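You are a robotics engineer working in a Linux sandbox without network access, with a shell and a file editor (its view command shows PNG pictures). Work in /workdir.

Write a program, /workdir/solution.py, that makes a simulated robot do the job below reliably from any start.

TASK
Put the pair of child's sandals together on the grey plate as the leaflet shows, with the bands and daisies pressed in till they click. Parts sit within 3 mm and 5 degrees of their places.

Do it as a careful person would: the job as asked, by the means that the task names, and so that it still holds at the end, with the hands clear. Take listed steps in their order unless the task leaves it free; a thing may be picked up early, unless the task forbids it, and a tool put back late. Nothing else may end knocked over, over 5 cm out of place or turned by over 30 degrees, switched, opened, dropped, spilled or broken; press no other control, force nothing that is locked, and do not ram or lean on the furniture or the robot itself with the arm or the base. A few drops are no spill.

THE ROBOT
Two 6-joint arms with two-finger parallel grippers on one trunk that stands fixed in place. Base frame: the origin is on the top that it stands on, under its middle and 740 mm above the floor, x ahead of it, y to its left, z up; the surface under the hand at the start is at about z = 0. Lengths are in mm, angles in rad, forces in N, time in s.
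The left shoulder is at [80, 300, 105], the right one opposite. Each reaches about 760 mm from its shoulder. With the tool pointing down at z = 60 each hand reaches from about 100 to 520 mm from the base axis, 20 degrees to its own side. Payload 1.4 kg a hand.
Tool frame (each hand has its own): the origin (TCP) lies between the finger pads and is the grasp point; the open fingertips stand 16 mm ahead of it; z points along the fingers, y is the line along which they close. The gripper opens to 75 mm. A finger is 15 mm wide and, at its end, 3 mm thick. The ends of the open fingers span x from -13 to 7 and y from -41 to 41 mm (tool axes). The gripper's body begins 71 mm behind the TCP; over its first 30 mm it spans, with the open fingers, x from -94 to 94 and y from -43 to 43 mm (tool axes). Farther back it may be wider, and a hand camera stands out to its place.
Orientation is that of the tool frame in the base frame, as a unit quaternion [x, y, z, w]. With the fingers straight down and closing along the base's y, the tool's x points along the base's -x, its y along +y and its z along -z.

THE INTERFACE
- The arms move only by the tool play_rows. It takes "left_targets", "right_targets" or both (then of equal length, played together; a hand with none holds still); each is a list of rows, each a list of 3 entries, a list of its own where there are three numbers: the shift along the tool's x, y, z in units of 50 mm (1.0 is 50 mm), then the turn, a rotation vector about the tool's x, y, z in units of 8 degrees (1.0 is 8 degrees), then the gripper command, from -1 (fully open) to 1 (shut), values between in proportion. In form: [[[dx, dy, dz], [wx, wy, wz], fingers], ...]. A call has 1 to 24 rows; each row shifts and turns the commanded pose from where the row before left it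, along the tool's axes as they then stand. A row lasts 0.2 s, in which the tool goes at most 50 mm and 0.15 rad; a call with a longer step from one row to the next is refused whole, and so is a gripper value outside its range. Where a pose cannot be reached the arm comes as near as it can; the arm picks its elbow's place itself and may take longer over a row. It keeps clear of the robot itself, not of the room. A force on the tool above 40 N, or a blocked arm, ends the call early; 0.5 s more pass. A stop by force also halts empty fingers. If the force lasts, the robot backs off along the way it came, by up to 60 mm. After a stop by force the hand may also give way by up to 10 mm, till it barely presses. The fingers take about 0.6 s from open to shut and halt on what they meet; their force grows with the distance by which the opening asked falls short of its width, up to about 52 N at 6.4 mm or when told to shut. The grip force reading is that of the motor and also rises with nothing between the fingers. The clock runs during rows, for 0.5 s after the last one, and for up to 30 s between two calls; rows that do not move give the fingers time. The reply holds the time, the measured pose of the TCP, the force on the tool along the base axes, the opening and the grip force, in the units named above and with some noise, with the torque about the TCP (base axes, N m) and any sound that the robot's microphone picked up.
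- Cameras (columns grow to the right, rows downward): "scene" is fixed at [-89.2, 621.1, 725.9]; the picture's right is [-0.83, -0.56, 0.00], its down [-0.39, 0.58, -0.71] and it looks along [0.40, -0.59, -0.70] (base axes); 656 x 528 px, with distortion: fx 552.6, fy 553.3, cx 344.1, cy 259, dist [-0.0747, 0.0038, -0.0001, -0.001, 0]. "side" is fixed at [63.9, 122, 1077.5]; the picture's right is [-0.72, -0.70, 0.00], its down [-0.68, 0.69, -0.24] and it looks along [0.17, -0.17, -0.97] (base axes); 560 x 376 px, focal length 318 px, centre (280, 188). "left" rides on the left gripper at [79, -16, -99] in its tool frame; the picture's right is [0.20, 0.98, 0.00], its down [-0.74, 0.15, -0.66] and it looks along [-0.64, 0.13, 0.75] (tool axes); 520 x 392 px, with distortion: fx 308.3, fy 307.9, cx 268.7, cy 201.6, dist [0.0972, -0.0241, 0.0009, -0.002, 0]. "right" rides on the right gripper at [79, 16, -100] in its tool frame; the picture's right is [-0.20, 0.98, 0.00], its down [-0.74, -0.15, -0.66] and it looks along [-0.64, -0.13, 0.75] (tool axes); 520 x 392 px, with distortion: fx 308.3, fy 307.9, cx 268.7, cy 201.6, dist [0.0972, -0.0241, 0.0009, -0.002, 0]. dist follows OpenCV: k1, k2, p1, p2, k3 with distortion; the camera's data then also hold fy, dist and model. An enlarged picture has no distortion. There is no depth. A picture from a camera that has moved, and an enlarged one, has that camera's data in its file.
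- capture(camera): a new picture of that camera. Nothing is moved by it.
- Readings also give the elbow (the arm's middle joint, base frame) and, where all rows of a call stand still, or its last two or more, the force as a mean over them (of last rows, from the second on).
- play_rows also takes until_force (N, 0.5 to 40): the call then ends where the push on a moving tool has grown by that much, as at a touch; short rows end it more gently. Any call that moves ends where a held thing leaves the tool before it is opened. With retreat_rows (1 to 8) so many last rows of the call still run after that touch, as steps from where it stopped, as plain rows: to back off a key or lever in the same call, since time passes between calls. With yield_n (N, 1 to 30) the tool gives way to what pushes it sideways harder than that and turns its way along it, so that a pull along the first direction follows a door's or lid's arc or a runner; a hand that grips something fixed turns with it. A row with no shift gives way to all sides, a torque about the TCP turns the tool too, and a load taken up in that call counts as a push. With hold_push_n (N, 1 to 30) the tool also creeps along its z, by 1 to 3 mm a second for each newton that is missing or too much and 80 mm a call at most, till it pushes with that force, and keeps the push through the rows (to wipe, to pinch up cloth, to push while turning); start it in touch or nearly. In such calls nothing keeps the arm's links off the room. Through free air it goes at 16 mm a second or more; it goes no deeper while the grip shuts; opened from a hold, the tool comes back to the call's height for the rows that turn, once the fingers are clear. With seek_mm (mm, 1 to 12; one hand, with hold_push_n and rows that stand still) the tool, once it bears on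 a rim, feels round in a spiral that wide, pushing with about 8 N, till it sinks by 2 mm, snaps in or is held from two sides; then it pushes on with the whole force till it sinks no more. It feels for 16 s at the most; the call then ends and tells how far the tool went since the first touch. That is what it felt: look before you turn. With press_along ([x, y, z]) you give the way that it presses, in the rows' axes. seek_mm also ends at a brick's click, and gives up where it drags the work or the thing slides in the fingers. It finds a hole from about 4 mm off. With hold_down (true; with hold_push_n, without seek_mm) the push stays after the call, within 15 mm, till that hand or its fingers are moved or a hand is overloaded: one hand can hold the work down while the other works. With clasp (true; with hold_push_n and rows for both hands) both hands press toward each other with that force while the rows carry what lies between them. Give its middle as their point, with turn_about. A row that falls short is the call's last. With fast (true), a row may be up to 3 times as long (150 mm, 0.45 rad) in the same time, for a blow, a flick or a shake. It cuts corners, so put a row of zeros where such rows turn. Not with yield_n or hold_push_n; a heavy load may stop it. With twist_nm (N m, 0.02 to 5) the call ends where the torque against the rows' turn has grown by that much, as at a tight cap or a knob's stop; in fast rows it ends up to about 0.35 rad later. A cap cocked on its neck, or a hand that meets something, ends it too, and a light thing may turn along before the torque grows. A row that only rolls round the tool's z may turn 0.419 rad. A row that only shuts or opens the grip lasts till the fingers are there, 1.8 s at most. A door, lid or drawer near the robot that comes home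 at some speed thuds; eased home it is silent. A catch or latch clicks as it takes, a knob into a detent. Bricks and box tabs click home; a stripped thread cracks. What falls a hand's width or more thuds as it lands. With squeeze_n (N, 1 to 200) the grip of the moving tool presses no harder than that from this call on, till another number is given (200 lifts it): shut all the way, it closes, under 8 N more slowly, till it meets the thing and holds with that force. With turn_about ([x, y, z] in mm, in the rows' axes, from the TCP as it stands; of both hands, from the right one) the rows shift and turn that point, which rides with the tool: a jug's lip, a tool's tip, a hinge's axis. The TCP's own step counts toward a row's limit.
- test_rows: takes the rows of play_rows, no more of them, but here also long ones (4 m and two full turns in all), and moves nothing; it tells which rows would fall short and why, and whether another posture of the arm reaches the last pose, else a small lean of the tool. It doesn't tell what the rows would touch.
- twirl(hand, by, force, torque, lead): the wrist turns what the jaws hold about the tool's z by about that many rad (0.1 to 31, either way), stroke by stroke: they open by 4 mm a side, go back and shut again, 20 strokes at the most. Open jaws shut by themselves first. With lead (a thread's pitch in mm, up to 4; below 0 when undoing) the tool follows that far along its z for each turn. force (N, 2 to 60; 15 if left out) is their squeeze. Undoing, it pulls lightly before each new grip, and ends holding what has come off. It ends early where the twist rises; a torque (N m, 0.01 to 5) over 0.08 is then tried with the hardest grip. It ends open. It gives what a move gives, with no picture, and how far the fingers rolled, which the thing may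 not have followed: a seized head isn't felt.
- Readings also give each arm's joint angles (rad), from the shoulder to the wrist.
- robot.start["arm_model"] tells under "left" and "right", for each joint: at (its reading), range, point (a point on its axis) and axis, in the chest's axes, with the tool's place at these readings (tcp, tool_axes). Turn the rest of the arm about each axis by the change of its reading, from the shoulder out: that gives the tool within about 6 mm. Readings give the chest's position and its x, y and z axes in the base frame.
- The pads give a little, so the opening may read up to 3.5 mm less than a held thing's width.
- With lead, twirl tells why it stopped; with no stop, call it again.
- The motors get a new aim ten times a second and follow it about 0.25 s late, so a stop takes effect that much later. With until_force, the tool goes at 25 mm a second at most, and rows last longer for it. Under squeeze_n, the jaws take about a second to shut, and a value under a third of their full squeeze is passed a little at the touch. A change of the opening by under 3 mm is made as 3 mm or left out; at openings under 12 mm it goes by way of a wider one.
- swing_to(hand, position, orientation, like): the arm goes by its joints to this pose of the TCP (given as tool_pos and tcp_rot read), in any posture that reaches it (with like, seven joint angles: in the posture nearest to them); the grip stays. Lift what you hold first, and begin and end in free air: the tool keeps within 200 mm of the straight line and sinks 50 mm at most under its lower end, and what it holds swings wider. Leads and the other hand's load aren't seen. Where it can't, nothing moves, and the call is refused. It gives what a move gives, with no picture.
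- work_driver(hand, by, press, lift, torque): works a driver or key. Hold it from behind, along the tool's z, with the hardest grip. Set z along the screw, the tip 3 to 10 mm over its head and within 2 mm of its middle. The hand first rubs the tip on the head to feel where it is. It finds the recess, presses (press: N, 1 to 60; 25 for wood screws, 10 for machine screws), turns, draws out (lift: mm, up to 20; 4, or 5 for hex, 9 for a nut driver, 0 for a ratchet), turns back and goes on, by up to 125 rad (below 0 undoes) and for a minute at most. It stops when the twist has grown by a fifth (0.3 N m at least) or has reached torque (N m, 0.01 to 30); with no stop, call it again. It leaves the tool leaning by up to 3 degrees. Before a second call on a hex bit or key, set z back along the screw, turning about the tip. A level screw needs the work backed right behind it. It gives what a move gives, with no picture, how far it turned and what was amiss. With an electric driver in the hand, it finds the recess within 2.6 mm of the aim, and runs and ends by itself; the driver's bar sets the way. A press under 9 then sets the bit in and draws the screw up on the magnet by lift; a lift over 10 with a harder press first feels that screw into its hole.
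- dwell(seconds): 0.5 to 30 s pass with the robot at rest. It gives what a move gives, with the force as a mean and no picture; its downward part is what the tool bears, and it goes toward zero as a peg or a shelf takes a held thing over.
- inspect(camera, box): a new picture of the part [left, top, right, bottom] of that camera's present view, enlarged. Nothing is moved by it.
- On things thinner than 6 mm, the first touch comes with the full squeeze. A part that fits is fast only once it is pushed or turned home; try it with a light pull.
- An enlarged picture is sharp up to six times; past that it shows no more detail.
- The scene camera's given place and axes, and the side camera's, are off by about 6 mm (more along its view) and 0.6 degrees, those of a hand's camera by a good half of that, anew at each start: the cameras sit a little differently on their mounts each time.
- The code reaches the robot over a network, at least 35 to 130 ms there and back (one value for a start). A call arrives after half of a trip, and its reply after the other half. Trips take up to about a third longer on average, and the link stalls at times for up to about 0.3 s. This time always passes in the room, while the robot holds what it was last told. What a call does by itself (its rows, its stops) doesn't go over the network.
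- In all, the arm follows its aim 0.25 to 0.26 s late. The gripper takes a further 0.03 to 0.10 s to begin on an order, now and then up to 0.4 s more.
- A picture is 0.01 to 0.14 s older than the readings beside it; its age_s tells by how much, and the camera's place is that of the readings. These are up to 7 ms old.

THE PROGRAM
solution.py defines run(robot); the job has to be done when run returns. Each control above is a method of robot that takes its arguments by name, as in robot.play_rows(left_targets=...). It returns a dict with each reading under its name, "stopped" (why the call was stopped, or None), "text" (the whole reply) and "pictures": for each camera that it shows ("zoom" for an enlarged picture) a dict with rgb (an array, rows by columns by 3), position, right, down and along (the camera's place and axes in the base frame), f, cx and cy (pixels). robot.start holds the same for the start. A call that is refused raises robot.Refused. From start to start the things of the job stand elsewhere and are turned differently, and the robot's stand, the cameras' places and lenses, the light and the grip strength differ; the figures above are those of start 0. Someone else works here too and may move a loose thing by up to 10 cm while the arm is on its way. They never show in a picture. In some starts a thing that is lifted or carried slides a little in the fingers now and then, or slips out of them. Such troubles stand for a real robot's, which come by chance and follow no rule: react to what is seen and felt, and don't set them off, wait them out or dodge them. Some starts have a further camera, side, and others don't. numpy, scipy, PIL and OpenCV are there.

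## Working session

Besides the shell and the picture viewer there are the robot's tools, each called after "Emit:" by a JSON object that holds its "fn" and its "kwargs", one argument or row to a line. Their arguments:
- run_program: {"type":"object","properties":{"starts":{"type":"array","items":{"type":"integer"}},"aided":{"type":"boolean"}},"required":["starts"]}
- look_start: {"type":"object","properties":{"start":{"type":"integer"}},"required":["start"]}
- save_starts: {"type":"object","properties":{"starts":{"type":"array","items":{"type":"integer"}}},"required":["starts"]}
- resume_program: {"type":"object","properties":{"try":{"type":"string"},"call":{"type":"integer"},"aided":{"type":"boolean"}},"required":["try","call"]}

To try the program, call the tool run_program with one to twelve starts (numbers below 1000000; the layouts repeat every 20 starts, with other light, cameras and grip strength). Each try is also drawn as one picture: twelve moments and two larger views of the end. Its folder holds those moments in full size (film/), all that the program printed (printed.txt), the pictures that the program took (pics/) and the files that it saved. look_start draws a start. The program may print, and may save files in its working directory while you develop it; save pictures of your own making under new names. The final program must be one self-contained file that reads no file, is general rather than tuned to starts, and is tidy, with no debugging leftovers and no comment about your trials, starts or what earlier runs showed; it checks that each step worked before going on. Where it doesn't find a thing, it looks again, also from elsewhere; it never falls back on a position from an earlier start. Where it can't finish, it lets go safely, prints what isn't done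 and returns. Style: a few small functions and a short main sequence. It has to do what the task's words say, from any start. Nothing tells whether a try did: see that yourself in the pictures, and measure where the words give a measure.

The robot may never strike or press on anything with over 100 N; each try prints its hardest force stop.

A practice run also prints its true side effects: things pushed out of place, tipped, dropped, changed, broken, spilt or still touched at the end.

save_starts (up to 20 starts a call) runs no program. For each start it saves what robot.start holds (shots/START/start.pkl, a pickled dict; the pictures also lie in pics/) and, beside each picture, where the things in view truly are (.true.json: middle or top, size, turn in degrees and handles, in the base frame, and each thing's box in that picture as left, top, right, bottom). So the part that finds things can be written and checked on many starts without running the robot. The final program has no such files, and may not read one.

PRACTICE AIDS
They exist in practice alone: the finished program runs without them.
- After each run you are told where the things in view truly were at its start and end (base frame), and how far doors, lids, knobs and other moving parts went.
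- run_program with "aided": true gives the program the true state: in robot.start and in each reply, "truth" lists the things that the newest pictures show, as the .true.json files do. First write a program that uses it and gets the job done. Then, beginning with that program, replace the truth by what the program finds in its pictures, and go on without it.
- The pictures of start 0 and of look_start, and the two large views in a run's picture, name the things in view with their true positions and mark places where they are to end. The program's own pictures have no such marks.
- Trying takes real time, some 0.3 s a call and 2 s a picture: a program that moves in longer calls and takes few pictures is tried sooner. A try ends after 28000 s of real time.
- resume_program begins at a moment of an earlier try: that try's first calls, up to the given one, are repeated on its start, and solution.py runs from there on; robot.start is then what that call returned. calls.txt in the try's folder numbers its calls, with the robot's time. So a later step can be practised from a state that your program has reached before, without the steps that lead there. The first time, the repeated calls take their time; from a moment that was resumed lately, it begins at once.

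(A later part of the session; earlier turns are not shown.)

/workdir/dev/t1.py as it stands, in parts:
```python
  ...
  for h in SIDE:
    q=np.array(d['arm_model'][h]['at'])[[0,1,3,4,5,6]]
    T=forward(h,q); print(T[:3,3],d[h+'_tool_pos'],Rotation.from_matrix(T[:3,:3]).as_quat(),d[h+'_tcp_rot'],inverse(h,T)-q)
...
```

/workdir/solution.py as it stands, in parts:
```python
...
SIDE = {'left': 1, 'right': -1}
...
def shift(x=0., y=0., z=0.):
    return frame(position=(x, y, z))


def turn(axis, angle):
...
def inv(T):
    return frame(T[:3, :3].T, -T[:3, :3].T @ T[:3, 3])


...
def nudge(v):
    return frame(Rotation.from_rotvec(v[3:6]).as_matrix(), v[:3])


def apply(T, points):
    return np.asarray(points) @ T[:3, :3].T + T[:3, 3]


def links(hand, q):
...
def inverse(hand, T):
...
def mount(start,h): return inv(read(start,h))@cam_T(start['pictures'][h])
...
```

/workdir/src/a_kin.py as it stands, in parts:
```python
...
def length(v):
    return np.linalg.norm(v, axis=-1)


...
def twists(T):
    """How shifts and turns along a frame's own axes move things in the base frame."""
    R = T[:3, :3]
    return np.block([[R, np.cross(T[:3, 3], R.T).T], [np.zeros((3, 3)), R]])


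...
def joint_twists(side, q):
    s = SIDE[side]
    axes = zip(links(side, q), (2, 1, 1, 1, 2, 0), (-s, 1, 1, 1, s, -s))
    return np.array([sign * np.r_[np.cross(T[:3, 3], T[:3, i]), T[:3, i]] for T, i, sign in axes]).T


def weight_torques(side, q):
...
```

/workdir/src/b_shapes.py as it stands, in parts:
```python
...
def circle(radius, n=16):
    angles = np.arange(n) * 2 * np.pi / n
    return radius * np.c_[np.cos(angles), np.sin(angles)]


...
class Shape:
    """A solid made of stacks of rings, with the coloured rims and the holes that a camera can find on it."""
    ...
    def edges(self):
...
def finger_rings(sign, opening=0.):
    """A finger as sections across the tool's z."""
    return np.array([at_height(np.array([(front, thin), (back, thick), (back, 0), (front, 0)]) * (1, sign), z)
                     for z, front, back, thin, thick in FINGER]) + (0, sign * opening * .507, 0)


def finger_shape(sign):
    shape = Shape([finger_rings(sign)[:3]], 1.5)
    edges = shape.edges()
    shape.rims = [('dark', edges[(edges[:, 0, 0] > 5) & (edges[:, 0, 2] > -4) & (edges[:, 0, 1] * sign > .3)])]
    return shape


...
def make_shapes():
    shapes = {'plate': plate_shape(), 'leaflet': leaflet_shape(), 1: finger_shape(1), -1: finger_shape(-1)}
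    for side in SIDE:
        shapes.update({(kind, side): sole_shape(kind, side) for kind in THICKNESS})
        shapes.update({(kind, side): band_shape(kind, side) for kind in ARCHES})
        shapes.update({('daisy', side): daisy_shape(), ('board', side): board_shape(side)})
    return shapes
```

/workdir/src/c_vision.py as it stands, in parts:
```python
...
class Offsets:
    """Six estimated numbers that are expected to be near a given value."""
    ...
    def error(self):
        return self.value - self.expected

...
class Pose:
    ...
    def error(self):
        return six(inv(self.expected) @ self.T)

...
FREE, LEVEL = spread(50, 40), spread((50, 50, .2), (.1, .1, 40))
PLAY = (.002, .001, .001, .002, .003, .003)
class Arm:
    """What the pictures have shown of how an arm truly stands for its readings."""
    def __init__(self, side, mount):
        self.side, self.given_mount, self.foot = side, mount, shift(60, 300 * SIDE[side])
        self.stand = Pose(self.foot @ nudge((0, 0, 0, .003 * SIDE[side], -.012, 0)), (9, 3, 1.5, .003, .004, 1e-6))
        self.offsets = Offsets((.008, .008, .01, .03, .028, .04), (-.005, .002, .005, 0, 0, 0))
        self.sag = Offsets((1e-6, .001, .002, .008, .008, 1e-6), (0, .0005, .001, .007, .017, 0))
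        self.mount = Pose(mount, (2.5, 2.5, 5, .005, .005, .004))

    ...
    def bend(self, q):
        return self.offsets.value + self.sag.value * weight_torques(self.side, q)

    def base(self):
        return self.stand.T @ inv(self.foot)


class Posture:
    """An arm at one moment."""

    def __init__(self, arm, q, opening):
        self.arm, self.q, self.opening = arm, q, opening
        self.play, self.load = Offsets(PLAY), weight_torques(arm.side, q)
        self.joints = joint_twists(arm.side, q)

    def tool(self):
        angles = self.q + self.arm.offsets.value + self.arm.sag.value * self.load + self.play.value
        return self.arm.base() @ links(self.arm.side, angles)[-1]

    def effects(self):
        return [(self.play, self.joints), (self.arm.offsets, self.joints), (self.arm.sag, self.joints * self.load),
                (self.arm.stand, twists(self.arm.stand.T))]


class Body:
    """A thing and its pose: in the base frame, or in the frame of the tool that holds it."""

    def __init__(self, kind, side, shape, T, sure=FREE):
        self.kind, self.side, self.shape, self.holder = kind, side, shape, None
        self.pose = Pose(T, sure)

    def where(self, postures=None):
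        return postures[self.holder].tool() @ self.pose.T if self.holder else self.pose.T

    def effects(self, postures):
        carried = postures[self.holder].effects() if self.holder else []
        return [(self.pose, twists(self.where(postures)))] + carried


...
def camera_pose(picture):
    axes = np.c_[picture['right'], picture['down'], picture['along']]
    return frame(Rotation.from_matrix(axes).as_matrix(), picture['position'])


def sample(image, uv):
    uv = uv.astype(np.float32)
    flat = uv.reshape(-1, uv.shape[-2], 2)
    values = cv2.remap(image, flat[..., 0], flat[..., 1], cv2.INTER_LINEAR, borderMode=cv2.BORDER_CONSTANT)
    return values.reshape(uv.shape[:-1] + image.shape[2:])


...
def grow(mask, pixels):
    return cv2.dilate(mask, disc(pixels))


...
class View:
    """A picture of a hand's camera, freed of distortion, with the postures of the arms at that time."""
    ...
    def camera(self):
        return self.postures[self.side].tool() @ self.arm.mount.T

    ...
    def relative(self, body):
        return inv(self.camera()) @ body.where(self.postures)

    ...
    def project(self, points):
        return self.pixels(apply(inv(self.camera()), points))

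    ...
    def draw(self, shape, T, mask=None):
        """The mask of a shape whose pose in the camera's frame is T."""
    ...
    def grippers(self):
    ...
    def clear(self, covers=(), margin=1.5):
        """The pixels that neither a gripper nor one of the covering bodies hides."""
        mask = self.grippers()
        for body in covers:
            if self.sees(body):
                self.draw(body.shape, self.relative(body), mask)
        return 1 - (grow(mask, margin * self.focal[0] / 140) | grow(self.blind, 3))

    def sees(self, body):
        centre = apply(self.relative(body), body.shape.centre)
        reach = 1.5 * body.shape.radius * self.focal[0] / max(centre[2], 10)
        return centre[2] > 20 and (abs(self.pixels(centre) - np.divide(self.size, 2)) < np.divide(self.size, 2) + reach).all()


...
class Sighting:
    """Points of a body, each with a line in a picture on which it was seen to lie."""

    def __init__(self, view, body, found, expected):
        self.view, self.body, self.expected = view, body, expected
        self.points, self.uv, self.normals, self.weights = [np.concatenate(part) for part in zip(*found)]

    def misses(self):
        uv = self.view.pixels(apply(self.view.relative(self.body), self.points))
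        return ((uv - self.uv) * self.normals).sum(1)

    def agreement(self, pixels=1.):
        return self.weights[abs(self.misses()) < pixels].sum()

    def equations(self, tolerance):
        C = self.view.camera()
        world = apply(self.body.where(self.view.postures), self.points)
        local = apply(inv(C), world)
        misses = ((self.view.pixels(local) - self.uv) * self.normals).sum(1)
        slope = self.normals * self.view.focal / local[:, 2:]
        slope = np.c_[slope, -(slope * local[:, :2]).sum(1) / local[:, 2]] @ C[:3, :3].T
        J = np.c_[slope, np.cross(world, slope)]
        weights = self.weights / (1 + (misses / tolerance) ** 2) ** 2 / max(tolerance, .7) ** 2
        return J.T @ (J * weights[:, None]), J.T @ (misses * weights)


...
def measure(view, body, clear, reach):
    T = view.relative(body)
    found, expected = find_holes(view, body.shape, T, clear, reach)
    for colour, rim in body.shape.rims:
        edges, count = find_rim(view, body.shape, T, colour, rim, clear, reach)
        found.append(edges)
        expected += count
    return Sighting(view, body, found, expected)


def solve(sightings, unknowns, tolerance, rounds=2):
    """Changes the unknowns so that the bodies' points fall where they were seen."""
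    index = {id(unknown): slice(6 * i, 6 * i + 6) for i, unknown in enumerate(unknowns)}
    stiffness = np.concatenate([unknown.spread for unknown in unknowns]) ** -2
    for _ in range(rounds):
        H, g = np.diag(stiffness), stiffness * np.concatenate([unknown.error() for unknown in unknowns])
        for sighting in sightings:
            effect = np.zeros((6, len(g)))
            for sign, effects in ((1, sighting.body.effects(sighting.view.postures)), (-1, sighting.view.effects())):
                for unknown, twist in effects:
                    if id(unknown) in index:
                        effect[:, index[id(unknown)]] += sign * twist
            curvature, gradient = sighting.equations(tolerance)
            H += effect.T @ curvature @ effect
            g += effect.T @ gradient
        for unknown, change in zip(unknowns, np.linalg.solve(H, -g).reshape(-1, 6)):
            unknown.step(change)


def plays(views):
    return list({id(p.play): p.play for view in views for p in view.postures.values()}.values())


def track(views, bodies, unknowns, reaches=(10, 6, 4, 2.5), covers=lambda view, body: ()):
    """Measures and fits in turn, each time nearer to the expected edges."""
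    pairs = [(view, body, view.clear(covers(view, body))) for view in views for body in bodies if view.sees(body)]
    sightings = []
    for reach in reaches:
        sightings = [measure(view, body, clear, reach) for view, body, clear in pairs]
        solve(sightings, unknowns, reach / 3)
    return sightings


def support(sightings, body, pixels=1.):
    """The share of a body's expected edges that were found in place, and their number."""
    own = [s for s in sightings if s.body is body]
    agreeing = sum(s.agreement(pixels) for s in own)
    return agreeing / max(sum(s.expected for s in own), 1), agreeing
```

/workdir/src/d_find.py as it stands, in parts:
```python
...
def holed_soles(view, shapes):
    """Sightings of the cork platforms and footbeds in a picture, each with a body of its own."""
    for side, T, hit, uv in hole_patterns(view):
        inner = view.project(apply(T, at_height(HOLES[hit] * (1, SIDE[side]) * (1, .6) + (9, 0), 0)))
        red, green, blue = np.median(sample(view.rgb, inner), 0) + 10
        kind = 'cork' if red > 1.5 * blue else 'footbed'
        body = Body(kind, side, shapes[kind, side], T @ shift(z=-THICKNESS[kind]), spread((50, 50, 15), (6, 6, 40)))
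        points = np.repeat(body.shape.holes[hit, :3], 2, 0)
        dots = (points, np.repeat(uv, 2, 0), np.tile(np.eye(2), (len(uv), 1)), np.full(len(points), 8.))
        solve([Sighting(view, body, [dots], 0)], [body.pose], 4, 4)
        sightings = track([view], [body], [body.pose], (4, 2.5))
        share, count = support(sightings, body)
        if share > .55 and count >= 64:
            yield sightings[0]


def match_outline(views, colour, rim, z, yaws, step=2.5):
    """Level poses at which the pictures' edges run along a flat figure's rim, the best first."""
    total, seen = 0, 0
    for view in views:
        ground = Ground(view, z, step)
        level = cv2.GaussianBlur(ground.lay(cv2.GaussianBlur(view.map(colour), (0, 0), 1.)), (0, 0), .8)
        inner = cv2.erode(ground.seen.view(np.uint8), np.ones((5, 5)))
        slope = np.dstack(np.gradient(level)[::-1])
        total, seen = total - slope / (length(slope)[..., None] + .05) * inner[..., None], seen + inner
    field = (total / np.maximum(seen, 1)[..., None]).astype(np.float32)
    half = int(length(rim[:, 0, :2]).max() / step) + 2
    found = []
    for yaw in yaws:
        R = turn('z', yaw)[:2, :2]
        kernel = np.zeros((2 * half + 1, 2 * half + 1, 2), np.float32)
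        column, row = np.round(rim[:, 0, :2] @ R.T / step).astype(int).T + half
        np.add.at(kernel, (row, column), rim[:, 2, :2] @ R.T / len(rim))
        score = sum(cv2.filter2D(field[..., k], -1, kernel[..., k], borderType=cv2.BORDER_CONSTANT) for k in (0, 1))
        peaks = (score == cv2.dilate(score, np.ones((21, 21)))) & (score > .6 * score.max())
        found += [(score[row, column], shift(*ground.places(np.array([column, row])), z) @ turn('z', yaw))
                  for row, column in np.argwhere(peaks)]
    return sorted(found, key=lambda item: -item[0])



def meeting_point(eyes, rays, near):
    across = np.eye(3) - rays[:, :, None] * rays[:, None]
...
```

View /workdir/pics/m.png

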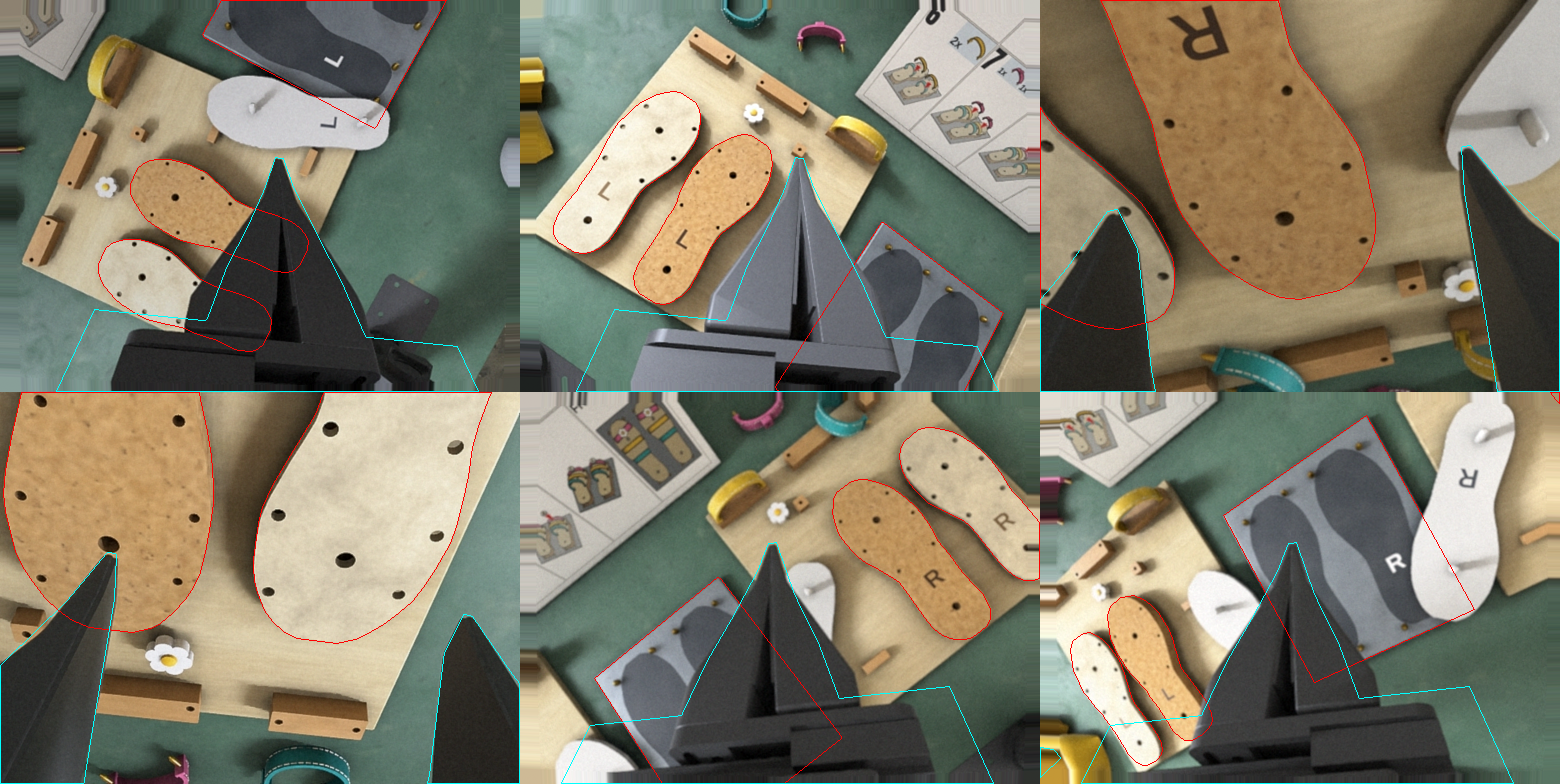

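```bash
cd /workdir; python - <<'E'
p='src/c_vision.py';s=open(p).read()
old=s[s.index("class Posture:"):s.index("class Body:")]
new='''class Posture:
    """An arm at one moment."""

    def __init__(self, arm, q, opening, before=None):
        self.arm, self.q, self.opening = arm, q, opening
        self.load, self.joints = weight_torques(arm.side, q), joint_twists(arm.side, q)
        self.play = Offsets(PLAY, before.play.value * np.exp(-length(q - before.q) / .5) if before else 0.)

    def angles(self):
        return self.q + self.arm.offsets.value + self.arm.sag.value * self.load + self.play.value

    def tool(self):
        return self.arm.base() @ links(self.arm.side, self.angles())[-1]

    def effects(self):
        return [(self.play, self.joints), (self.arm.offsets, self.joints), (self.arm.sag, self.joints * self.load),
                (self.arm.stand, twists(self.arm.stand.T))]


'''
s=s.replace(old,new)
s=s.replace('''    def base(self):
        return self.stand.T @ inv(self.foot)
''','''    def base(self):
        return self.stand.T @ inv(self.foot)

    def angles(self, T):
        return inverse(self.side, inv(self.base()) @ T)

    def slack(self, angles):
        return slack(angles - self.offsets.value)
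''')
s=s.replace("(2.5, 2.5, 5, .005, .005, .004)","(2.5, 2.5, 5, .006, .006, .005)")
old=s[s.index("def track("):s.index("def support(")]
new='''def track(watched, unknowns, reaches):
    """Measures bodies in the clear parts of pictures and fits in turn, each time nearer to the expected edges."""
    sightings = []
    for reach in reaches:
        sightings = [measure(view, body, clear, reach) for view, body, clear in watched]
        solve(sightings, unknowns, reach / 3)
    return sightings


'''
s=s.replace(old,new)
open(p,'w').write(s)
p='src/d_find.py';s=open(p).read()
s=s.replace("track([view], [body], [body.pose], (4, 2.5))","track([(view, body, view.clear())], [body.pose], (4, 2.5))")
s=s.replace("item[0])\n\n\n\n","item[0])\n\n\n")
open(p,'w').write(s)
E
cat > src/e_robot.py <<'E'


# ---------------------------------------------------------------- moving and looking

class Trouble(Exception):
    """A step that did not work."""


def other(side):
    return 'left' if side == 'right' else 'right'


def angles_read(reply, side):
    return np.array(reply[side + '_joint angles'])[[0, 1, 3, 4, 5, 6]]


def between(A, B, n):
    """Poses on the straight way from A to B, without A."""
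    way, shares = six(inv(A) @ B), np.arange(1, n + 1) / n
    return np.array([A @ nudge(way * share) for share in shares])


def rows_needed(poses, step):
    moves = np.array([six(T) for T in inv(poses[:-1]) @ poses[1:]])
    return int(len(moves) * max(length(moves[:, :3]).max() / step, length(moves[:, 3:]).max() / .14)) + 1


class Rig:
    """The robot and its latest readings. It is given true poses and joint angles, not those that its motors read."""

    def __init__(self, robot):
        self.robot, self.postures = robot, {}
        self.lenses = {side: robot.start['pictures'][side] for side in SIDE}
        self.arms = {side: Arm(side, inv(links(side, angles_read(robot.start, side))[-1]) @ camera_pose(lens))
                     for side, lens in self.lenses.items()}
        self.fingers, self.balance = dict.fromkeys(SIDE, -1.), dict.fromkeys(SIDE, 1.)
        self.read(robot.start)

    def read(self, reply):
        self.reply, self.postures = reply, dict(self.postures)
        for side, arm in self.arms.items():
            q, opening, before = angles_read(reply, side), reply[side + '_grip_width'], self.postures.get(side)
            if not before or abs(q - before.q).max() > .0015 or abs(opening - before.opening) > .5:
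                self.postures[side] = Posture(arm, q, opening, before)

    def tool(self, side):
        return self.postures[side].tool()

    def opening(self, side):
        return self.reply[side + '_grip_width']

    def reading_for(self, side, angles):
        return angles - self.arms[side].bend(angles) - self.postures[side].play.value

    def play(self, side, poses, **options):
        """Plays the steps between the poses as rows, and tells why the robot stopped, if it did."""
        moves = [six(T) for T in inv(poses[:-1]) @ poses[1:]]
        rows = [[list(move[:3] / 50), list(move[3:] / DEGREE / 8), self.fingers[side]] for move in moves]
        for first in range(0, len(rows), 24):
            self.read(self.robot.play_rows(**{side + '_targets': rows[first:first + 24]}, **options))
            if self.reply['stopped']:
                break
        return self.reply['stopped']

    def swing(self, side, path):
        """Moves by the joints through a list of joint angles."""
        corners = [self.postures[side].q] + [self.reading_for(side, angles) for angles in path]
        way = [corners[0]]
        for a, b in zip(corners, corners[1:]):
            way += list(np.linspace(a, b, rows_needed(links(side, np.linspace(a, b, 9))[-1], 45) + 1)[1:])
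        return self.play(side, links(side, np.array(way + way[-1:]))[-1])

    def go(self, side, T, step=15, rest=0, **options):
        """Moves a tool straight to a pose, by so many mm a row at most."""
        angles = self.arms[side].angles(T)
        if self.arms[side].slack(angles) < 0:
            raise Trouble('a place is out of reach')
        ends = links(side, np.array([self.postures[side].q, self.reading_for(side, angles)]))[-1]
        way = between(*ends, rows_needed(ends, step))
        return self.play(side, np.array([ends[0], *way] + [ends[1]] * rest), **options)

    def stay(self, side, rows=1, **options):
        return self.play(side, np.array([np.eye(4)] * (rows + 1)), **options)

    def set_fingers(self, side, opening, **options):
        self.fingers[side] = float(np.clip(1 - opening / 37.5, -1, 1))
        self.stay(side, **options)

    def look(self, side, points=None):
        """A picture of a hand's camera, enlarged around the points if some are given."""
        if points is None:
            reply = self.robot.capture(camera=side)
        else:
            lens = self.lenses[side]
            size = np.array(lens['rgb'].shape[1::-1])
            local = apply(inv(self.tool(side) @ self.arms[side].mount.T), points)
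            uv = np.clip(local[:, :2] / local[:, 2:].clip(10) * lens['f'] + (lens['cx'], lens['cy']), 0, size)
            half = size / 2 * np.clip(((np.ptp(uv, axis=0) + 24) / size).max(), .25, 1)
            middle = np.clip((uv.min(0) + uv.max(0)) / 2, half, size - half)
            reply = self.robot.inspect(camera=side, box=[int(round(v)) for v in (*(middle - half), *(middle + half))])
        self.read(reply)
        return View(next(iter(reply['pictures'].values())), side, self.postures, self.balance[side])
E
cat > src/g_survey.py <<'E'


# ---------------------------------------------------------------- the first look round

REST = np.array([0, -.2, 1.9, 1.3, 1.57, 0])
ROUND = np.array([(-.8, -.42, 2.04, 1.34, 1.01, 1.71), (-.63, .34, 1.2, 1.4, 1.02, 1.88), (-.14, -.57, 2.05, 1.37, .88, 1.8),
                  (.27, -.14, 1.67, 1.24, .94, 1.86), (.11, .1, 1.19, 1.41, 1.03, .69), (.6, .6, .95, 1.45, 1.5, 1.8),
                  (.75, .1, 1.6, 1.4, 1.57, .4), (1.25, .1, 1.48, 1.38, 2.27, -1.63), (.97, -.18, 1.85, 1.37, 2.47, -1.76),
                  (-.07, .15, 1.29, 1.16, 2.19, -1.44), (.2, -.26, 1.98, 1.37, 2.25, -1.65), REST])


def look_round(rig):
    """Pictures from high over the work, with colours balanced on the grey fingers."""
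    views = []
    for side in SIDE:
        rig.fingers[side] = 1.
        rig.swing(side, [REST])
    for side in SIDE:
        own = []
        for q in ROUND:
            rig.swing(side, [q])
            own.append(rig.look(side))
        grey = np.array([np.median(view.rgb[250:330, 240:300], (0, 1)) for view in own])
        rig.balance[side] = np.median(grey[:, 1:2] / grey, 0).astype(np.float32)
        for view in own:
            view.rgb *= rig.balance[side]
        views += own
    return views


def look_at_fingers(rig, shapes):
    """Enlarged pictures of each hand's fingertips at several openings."""
    watched = []
    for side, opening in itertools.product(SIDE, (15, 45, 75)):
        rig.set_fingers(side, opening)
        tips = [Body('finger', side, shapes[sign], shift(y=sign * .507 * rig.opening(side))) for sign in (1, -1)]
        view = rig.look(side, np.vstack([apply(rig.tool(side) @ tip.pose.T, tip.shape.rims[0][1][:, 0]) for tip in tips]))
        for tip in tips:
            tip.holder = side
            watched.append((view, tip, 1 - grow(view.blind, 3)))
    return watched


def calibrate(rig, shapes, views, fingers):
    """Fits the arms, the cork platforms, the footbeds and the plate to the pictures, and returns these bodies."""
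    sightings, soles = [sighting for view in views for sighting in holed_soles(view, shapes)], {}
    for sighting in sightings:
        T, key = sighting.body.pose.T, (sighting.body.kind, sighting.body.side)
        level = shift(*T[:2, 3], RAIL_TOP) @ turn('z', np.arctan2(T[1, 0], T[0, 0]))
        sighting.body = soles.setdefault(key, Body(*key, shapes[key], level, LEVEL))
    unknowns = [unknown for arm in rig.arms.values() for unknown in arm.unknowns()] + plays(views)
    for tolerance in (60, 20, 6, 2):
        solve(sightings, unknowns + [body.pose for body in soles.values()], tolerance)
    matches = [match_outline([view for view in views if view.side == side], 'dark', shapes['plate'].rims[0][1],
                             PLATE_TOP, np.arange(-12, 13, 2) * DEGREE)[0] for side in SIDE]
    bodies = [*soles.values(), Body('plate', None, shapes['plate'], max(matches, key=lambda match: match[0])[1], LEVEL)]
    watched = [(view, body, clear) for view in views for clear in [view.clear()] for body in bodies if view.sees(body)]
    sightings = track(watched + fingers, unknowns + [body.pose for body in bodies], (14, 10, 8, 6, 4, 2.5, 2.5))
    return bodies, sightings
E
cat > dev/tail.py <<'E'


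import pickle, time, os
np.set_printoptions(precision=2, suppress=True, linewidth=170)
DOWN=np.diag([-1.,1,-1,1])
def pose(x,y,z,yaw=0,pitch=0,roll=0):
    return shift(x,y,z)@turn('z',np.radians(yaw))@turn('y',-np.radians(pitch))@DOWN@turn('z',np.radians(roll))
def mmdeg(T): return six(T)*[1,1,1,57.3,57.3,57.3]
def werr(A,B): return np.r_[A[:3,3]-B[:3,3],np.degrees(Rotation.from_matrix(A[:3,:3]@B[:3,:3].T).as_rotvec())]
def overlay(view,bodies=(),sightings=(),scale=1,grip=False):
    im=cv2.resize(np.clip(view.rgb,0,255).astype(np.uint8),None,fx=scale,fy=scale,interpolation=cv2.INTER_CUBIC)
    def dot(p,c,r=0): cv2.circle(im,tuple(int(round(v)) for v in (p+.5)*scale-.5),r,c,-1)
    masks=[(view.draw(b.shape,view.relative(b)),(255,0,0)) for b in bodies if view.sees(b)]+([(view.grippers(),(0,255,255))] if grip else [])
    for m,c in masks:
        for k in cv2.findContours(m,cv2.RETR_LIST,cv2.CHAIN_APPROX_NONE)[0]:
            for p in k[:,0]: dot(p,c)
    for s in sightings:
        if s.view is view:
            for p,m in zip(s.uv,s.misses()): dot(p,(0,0,255) if abs(m)<1 else (255,0,255),1)
    return im
def tile(ims,cols):
    ims=list(ims); ims+= [ims[0]*0]*(-len(ims)%cols); return np.vstack([np.hstack(ims[i:i+cols]) for i in range(0,len(ims),cols)])
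def dump(name,im): cv2.imwrite(name+'.jpg',np.clip(im,0,255).astype(np.uint8)[...,::-1])
import io,types,sys
class _P(pickle.Pickler):
    def persistent_id(self,o):
        if isinstance(o,type) and o.__module__==Rig.__module__: return 'class:'+o.__name__
        if o is getattr(self,'robot',0): return 'robot:'
    def reducer_override(self,o):
        if type(o).__module__==Rig.__module__ and not isinstance(o,(type,types.FunctionType)) and hasattr(o,'__dict__') and not isinstance(o,Exception):
            d=dict(o.__dict__)
            if isinstance(o,View): d['maps']={};d['rgb']=o.rgb.astype(np.float16)
            return object.__new__,(type(o),),d
        return NotImplemented
class _U(pickle.Unpickler):
    def persistent_load(self,i): return globals()[i[6:]] if i.startswith('class:') else self.robot
def store(name,obj,robot=0):
    with open(name,'wb') as f: p=_P(f);p.robot=robot;p.dump(obj)
def fetch(name,robot=None):
    with open(name,'rb') as f: u=_U(f);u.robot=robot;o=u.load()
    import gc
    for v in gc.get_objects():
        if type(v) is View: v.rgb=v.rgb.astype(np.float32)
    return o
E
cat > dev/e1.py <<'E'
def run(robot):
    shapes=make_shapes();rig=Rig(robot)
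    views=look_round(rig);fingers=look_at_fingers(rig,shapes)
    t=time.time()
    bodies,S=calibrate(rig,shapes,views,fingers)
    print('time',time.time()-t,'clock',rig.reply['clock'])
    for b in bodies: print(b.kind,b.side,mmdeg(b.pose.T)[[0,1,5]],np.round(support(S,b),2))
    for a in rig.arms.values(): print('  ',a.offsets.value*100,a.sag.value*100,a.mount.error()*[1,1,1,57,57,57])
    dump('fingers',tile([overlay(v,[b for w,b,c in fingers if w is v],S) for v,_,_ in fingers[::2]],3))
    store('state.pkl',(rig,bodies,views),robot)
E
cat > build.sh <<'E'
#!/bin/bash
# usage: build.sh [dev files...]
cd /workdir; cat src/[a-z]_*.py "$@" > solution.py; python -m pyflakes solution.py 2>/dev/null | head; python -c "import ast;ast.parse(open('solution.py').read())"
E
chmod +x build.sh; ./build.sh dev/tail.py dev/e1.py; wc -l solution.py
```

```text
1063 solution.py
```

Emit:
{"fn": "run_program", "kwargs": {
  "starts": [0]
}}

```text
start 0: the program crashed; ended at 9 s after 4 calls; force stops 0; side effects: none; picture: runs/009_start0/film.png
truly, at the start (base frame, mm): sandal assembly plate middle [310.0, -40.0, 8.0], turned -90.0 degrees; left sandal tread middle [277.0, 95.0, 25.0], turned 23.0 degrees; left cork platform middle [301.0, 240.0, 23.0], turned 5.0 degrees; left footbed middle [293.0, 340.0, 19.0], turned 5.0 degrees; right sandal tread middle [285.0, -170.0, 29.0], turned 142.0 degrees; right cork platform middle [303.0, -322.0, 23.0], turned 0.0 degrees; right footbed middle [303.0, -422.0, 19.0], turned 0.0 degrees; instep band middle [553.0, 379.0, 8.0], turned -93.0 degrees; middle band middle [487.0, 151.0, 32.0], turned 5.0 degrees; left toe band middle [585.0, 272.0, 8.0], turned 119.0 degrees; daisy stud middle [434.0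, 274.0, 15.0], turned -36.0 degrees; instep band middle [485.0, -379.0, 19.0], turned -74.0 degrees; middle band middle [481.0, -218.0, 32.0], turned 0.0 degrees; right toe band middle [563.0, -312.0, 8.0], turned 92.0 degrees; daisy stud middle [439.0, -245.0, 15.0], turned -131.0 degrees; right sandal parts board middle [345.0, -323.0, 11.0], turned -90.0 degrees
truly, at the end (base frame, mm): sandal assembly plate middle [310.0, -40.0, 8.0], turned -90.0 degrees; left sandal tread middle [277.0, 95.0, 25.0], turned 23.0 degrees; left cork platform middle [301.0, 240.0, 23.0], turned 5.0 degrees; left footbed middle [293.0, 340.0, 19.0], turned 5.0 degrees; right sandal tread middle [285.0, -170.0, 29.0], turned 142.0 degrees; right cork platform middle [303.0, -322.0, 23.0], turned 0.0 degrees; right footbed middle [303.0, -422.0, 19.0], turned 0.0 degrees; instep band middle [553.0, 379.0, 8.0], turned -93.0 degrees; middle band middle [487.0, 151.0, 32.0], turned 5.0 degrees; left toe band middle [585.0, 272.0, 8.0], turned 119.0 degrees; daisy stud middle [434.0, 274.0, 15.0], turned -36.0 degrees; instep band middle [485.0, -379.0, 19.0], turned -74.0 degrees; middle band middle [481.0, -218.0, 32.0], turned 0.0 degrees; right toe band middle [563.0, -312.0, 8.0], turned 92.0 degrees; daisy stud middle [439.0, -245.0, 15.0], turned -131.0 degrees; right sandal parts board middle [345.0, -323.0, 11.0], turned -90.0 degrees
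Traceback (most recent call last):
  File "solution.py", line 1056, in run
    views=look_round(rig);fingers=look_at_fingers(rig,shapes)
  File "solution.py", line 972, in look_round
    own.append(rig.look(side))
               ~~~~~~~~^^^^^^
  File "solution.py", line 949, in look
    self.read(reply)
    ~~~~~~~~~^^^^^^^
  File "solution.py", line 890, in read
    q, opening, before = angles_read(reply, side), reply[side + '_grip_width'], self.postures.get(side)
                         ~~~~~~~~~~~^^^^^^^^^^^^^
  File "solution.py", line 862, in angles_read
    return np.array(reply[side + '_joint angles'])[[0, 1, 3, 4, 5, 6]]
                    ~~~~~^^^^^^^^^^^^^^^^^^^^^^^^
KeyError: 'left_joint angles'
```

```bash
cd /workdir; python - <<'E'
p='src/e_robot.py';s=open(p).read()
s=s.replace("        self.read(reply)\n        return View","        return View")
open(p,'w').write(s)
E
./build.sh dev/tail.py dev/e1.py
```

```text
(no output)
```

Emit:
{"fn": "run_program", "kwargs": {
  "starts": [0]
}}

```text
start 0: the program ran to its end; ended at 78 s after 62 calls; force stops 0; side effects: none; picture: runs/010_start0/film.png
truly, at the start (base frame, mm): sandal assembly plate middle [310.0, -40.0, 8.0], turned -90.0 degrees; left sandal tread middle [277.0, 95.0, 25.0], turned 23.0 degrees; left cork platform middle [301.0, 240.0, 23.0], turned 5.0 degrees; left footbed middle [293.0, 340.0, 19.0], turned 5.0 degrees; right sandal tread middle [285.0, -170.0, 29.0], turned 142.0 degrees; right cork platform middle [303.0, -322.0, 23.0], turned 0.0 degrees; right footbed middle [303.0, -422.0, 19.0], turned 0.0 degrees; instep band middle [553.0, 379.0, 8.0], turned -93.0 degrees; middle band middle [487.0, 151.0, 32.0], turned 5.0 degrees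; left toe band middle [585.0, 272.0, 8.0], turned 119.0 degrees; daisy stud middle [434.0, 274.0, 15.0], turned -36.0 degrees; instep band middle [485.0, -379.0, 19.0], turned -74.0 degrees; middle band middle [481.0, -218.0, 32.0], turned 0.0 degrees; right toe band middle [563.0, -312.0, 8.0], turned 92.0 degrees; daisy stud middle [439.0, -245.0, 15.0], turned -131.0 degrees; right sandal parts board middle [345.0, -323.0, 11.0], turned -90.0 degrees
truly, at the end (base frame, mm): sandal assembly plate middle [310.0, -40.0, 8.0], turned -90.0 degrees; left sandal tread middle [277.0, 95.0, 25.0], turned 23.0 degrees; left cork platform middle [301.0, 240.0, 23.0], turned 5.0 degrees; left footbed middle [293.0, 340.0, 19.0], turned 5.0 degrees; right sandal tread middle [285.0, -170.0, 29.0], turned 142.0 degrees; right cork platform middle [303.0, -322.0, 23.0], turned 0.0 degrees; right footbed middle [303.0, -422.0, 19.0], turned 0.0 degrees; instep band middle [553.0, 379.0, 8.0], turned -93.0 degrees; middle band middle [487.0, 151.0, 32.0], turned 5.0 degrees; left toe band middle [585.0, 272.0, 8.0], turned 119.0 degrees; daisy stud middle [434.0, 274.0, 15.0], turned -36.0 degrees; instep band middle [485.0, -379.0, 19.0], turned -74.0 degrees; middle band middle [481.0, -218.0, 32.0], turned 0.0 degrees; right toe band middle [563.0, -312.0, 8.0], turned 92.0 degrees; daisy stud middle [439.0, -245.0, 15.0], turned -131.0 degrees; right sandal parts board middle [345.0, -323.0, 11.0], turned -90.0 degrees
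time 5.789307117462158 clock 78.0
footbed left [288.96 343.43   5.1 ] [   0.9 1375. ]
cork left [297.52 244.15   5.2 ] [  0.98 912.  ]
footbed right [ 300.81 -416.27   -0.01] [   0.93 1203.  ]
cork right [ 300.64 -316.62   -0.13] [  1. 736.]
plate None [306.99 -34.9    0.15] [   0.83 3414.  ]
   [-0.31 -0.21  0.1  -2.73  0.21  2.66] [0.   0.11 0.06 0.44 1.81 0.  ] [-2.39  0.35  1.43 -0.18 -0.15 -0.04]
   [-0.75 -0.23  0.92  2.08 -6.03  6.42] [ 0.    0.11  0.21  1.23  2.42 -0.  ] [ 3.82  1.72  0.75  0.    0.54 -0.09]
```

View /workdir/runs/010_start0/fingers.jpg

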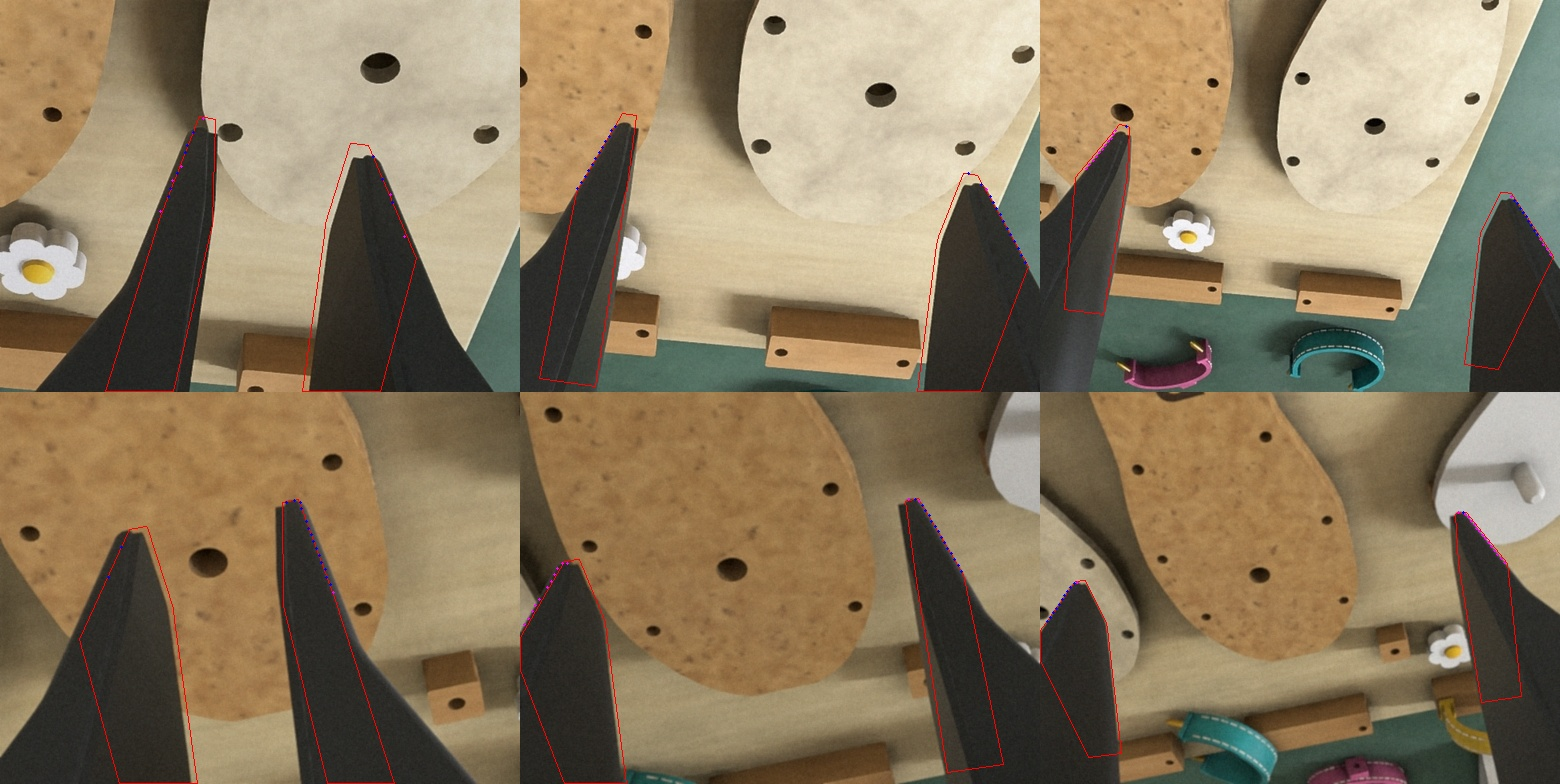

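```bash
cd /workdir; tail -22 runs/010_start0/calls.txt | cut -c1-200; ls -la runs/010_start0; du -sh runs/010_start0; df -h /workdir | tail -1
```

```text
41 61.1 s play_rows
42 61.1 s capture
43 62.7 s play_rows
44 62.8 s capture
45 66.0 s play_rows
46 66.0 s capture
47 68.0 s play_rows
48 68.1 s capture
49 71.7 s play_rows
50 71.7 s capture
51 72.8 s play_rows
52 72.8 s inspect
53 73.8 s play_rows
54 73.9 s inspect
55 74.8 s play_rows
56 74.9 s inspect
57 75.9 s play_rows
58 76.0 s inspect
59 76.9 s play_rows
60 77.0 s inspect
61 78.0 s play_rows
62 78.0 s inspect
total 37180
drwxr-xr-x  4 agent agent     4096 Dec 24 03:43 .
drwxr-xr-x 18 agent agent     4096 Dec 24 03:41 ..
-rw-r--r--  1 agent agent     1167 Jan  1  1970 calls.txt
drwxr-xr-x  2 agent agent     4096 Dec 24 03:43 film
-rw-r--r--  1 agent agent  1508805 Jan  1  1970 film.png
-rw-r--r--  1 agent agent   359963 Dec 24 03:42 fingers.jpg
drwxr-xr-x  2 agent agent     4096 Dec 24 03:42 pics
-rw-r--r--  1 agent agent      522 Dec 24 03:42 printed.txt
-rw-r--r--  1 agent agent    51140 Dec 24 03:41 solution.py
-rw-r--r--  1 agent agent 36118942 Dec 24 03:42 state.pkl
50M	runs/010_start0
/dev/vda        252G  2.5G   79G   4% /
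```

```bash
cd /workdir; python - <<'E'
p='src/c_vision.py';s=open(p).read()
s=s.replace('''    def __init__(self, view, body, found, expected):
        self.view, self.body, self.expected = view, body, expected
''','''    def __init__(self, view, body, found, expected, tolerance):
        self.view, self.body, self.expected, self.tolerance = view, body, expected, tolerance
''')
s=s.replace('''    def agreement(self, pixels=1.):
        return self.weights[abs(self.misses()) < pixels].sum()

    def equations(self, tolerance):
        C = self.view.camera()
''','''    def agreement(self):
        return self.weights[abs(self.misses()) < 1.5 * self.tolerance].sum()

    def equations(self, lenience):
        C, tolerance = self.view.camera(), self.tolerance * lenience
''')
s=s.replace("/ max(tolerance, .7) ** 2","/ tolerance ** 2")
s=s.replace('''    T = view.relative(body)
    found, expected = find_holes''','''    """Looks for a body's holes and edges within so many mm of where they are expected."""
    T = view.relative(body)
    reach = max(reach * view.focal[0] / max(apply(T, body.shape.centre)[2], 60), 2.5)
    found, expected = find_holes''')
s=s.replace("return Sighting(view, body, found, expected)","return Sighting(view, body, found, expected, reach / 3)")
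s=s.replace("def solve(sightings, unknowns, tolerance, rounds=2):","def solve(sightings, unknowns, lenience=1., rounds=2):")
s=s.replace("sighting.equations(tolerance)","sighting.equations(lenience)")
s=s.replace("solve(sightings, unknowns, reach / 3)","solve(sightings, unknowns)")
s=s.replace("def support(sightings, body, pixels=1.):","def support(sightings, body):").replace("s.agreement(pixels)","s.agreement()")
open(p,'w').write(s)
p='src/d_find.py';s=open(p).read()
s=s.replace("solve([Sighting(view, body, [dots], 0)], [body.pose], 4, 4)","solve([Sighting(view, body, [dots], 0, 4)], [body.pose], rounds=4)")
s=s.replace("[body.pose], (4, 2.5))","[body.pose], (5, 2.5))")
open(p,'w').write(s)
p='src/g_survey.py';s=open(p).read()
s=s.replace("for tolerance in (60, 20, 6, 2):","for lenience in (70, 24, 7, 2.5):").replace("soles.values()], tolerance)","soles.values()], lenience)")
s=s.replace("(14, 10, 8, 6, 4, 2.5, 2.5)","(16, 11, 8, 5, 3, 2, 1.2, .8)")
open(p,'w').write(s)
p='src/b_shapes.py';s=open(p).read()
s=s.replace("edges[(edges[:, 0, 0] > 5) & (edges[:, 0, 2] > -4) & (edges[:, 0, 1] * sign > .3)])]","edges[edges[:, 0, 2] > -3])]")
s=s.replace("shape = Shape([finger_rings(sign)[:3]], 1.5)","shape = Shape([finger_rings(sign)[:3]], 1)")
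open(p,'w').write(s)
E
cat > dev/lib.py <<'E'
import glob,pickle,sys,time
for _f in sorted(glob.glob('/workdir/src/[a-y]_*.py'))+['/workdir/dev/tail.py']: exec(compile(open(_f).read(),_f,'exec'))
def save(name,im): cv2.imwrite('/workdir/pics/'+name+'.png',np.clip(im,0,255).astype(np.uint8)[...,::-1] if im.ndim==3 else im)
def load_old(run):
    L=pickle.load(open(f'/workdir/runs/{run}/log.pkl','rb'))
    st=L[-1]['start']
    arms={h:Arm(h,inv(links(h,np.array(st['arm_model'][h]['at'])[[0,1,3,4,5,6]])[-1])@camera_pose(st['pictures'][h])) for h in SIDE}
    views=[];last=None
    for l in L:
        if l['tag']=='start': continue
        c=l['cam']
        if last is None or last['r']['clock']!=l['r']['clock'] or last['cam']!=c:
            P={h:Posture(arms[h],angles_read(l['r'],h),l['r'][h+'_grip_width']) for h in SIDE}
        v=View(l['pic'],c,P);v.tag=l['tag'];v.truth=l.get('truth');views.append(v);last=l
    return arms,views,st
def rectify(view,F,xr,yr,res):
    x,y=np.meshgrid(np.arange(*xr,res),np.arange(yr[1],yr[0],-res))
    uv=view.project(apply(F,np.stack([x,y,0*x],-1))).astype(np.float32)
    return cv2.remap(view.rgb,uv[...,0],uv[...,1],cv2.INTER_CUBIC),sample(view.clear(margin=4),uv)
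def grid(im,xr,yr,res,step=10):
    im=np.clip(im,0,255).astype(np.uint8)
    for x in range(int(np.ceil(xr[0]/step))*step,int(xr[1]),step):
        u=int(round((x-xr[0])/res)); im[:,u]=im[:,u]*.6+np.array([255,60,60])*.4; cv2.putText(im,str(x),(u+1,10),0,.35,(255,255,0),1)
    for y in range(int(np.ceil((yr[0]+.01)/step))*step,int(yr[1]),step):
        v=int(round((yr[1]-y)/res)); im[v]=im[v]*.6+np.array([255,60,60])*.4; cv2.putText(im,str(y),(1,v-1),0,.35,(255,255,0),1)
    return im
E
cat > dev/e2.py <<'E'
def run(robot):
    shapes=make_shapes();rig=Rig(robot)
    views=look_round(rig);fingers=look_at_fingers(rig,shapes)
    truth=robot.capture(camera='scene').get('truth')
    store('raw.pkl',(rig,views,fingers,robot.start.get('truth'),truth),robot)
E
./build.sh dev/tail.py dev/e2.py
```

```text
(no output)
```

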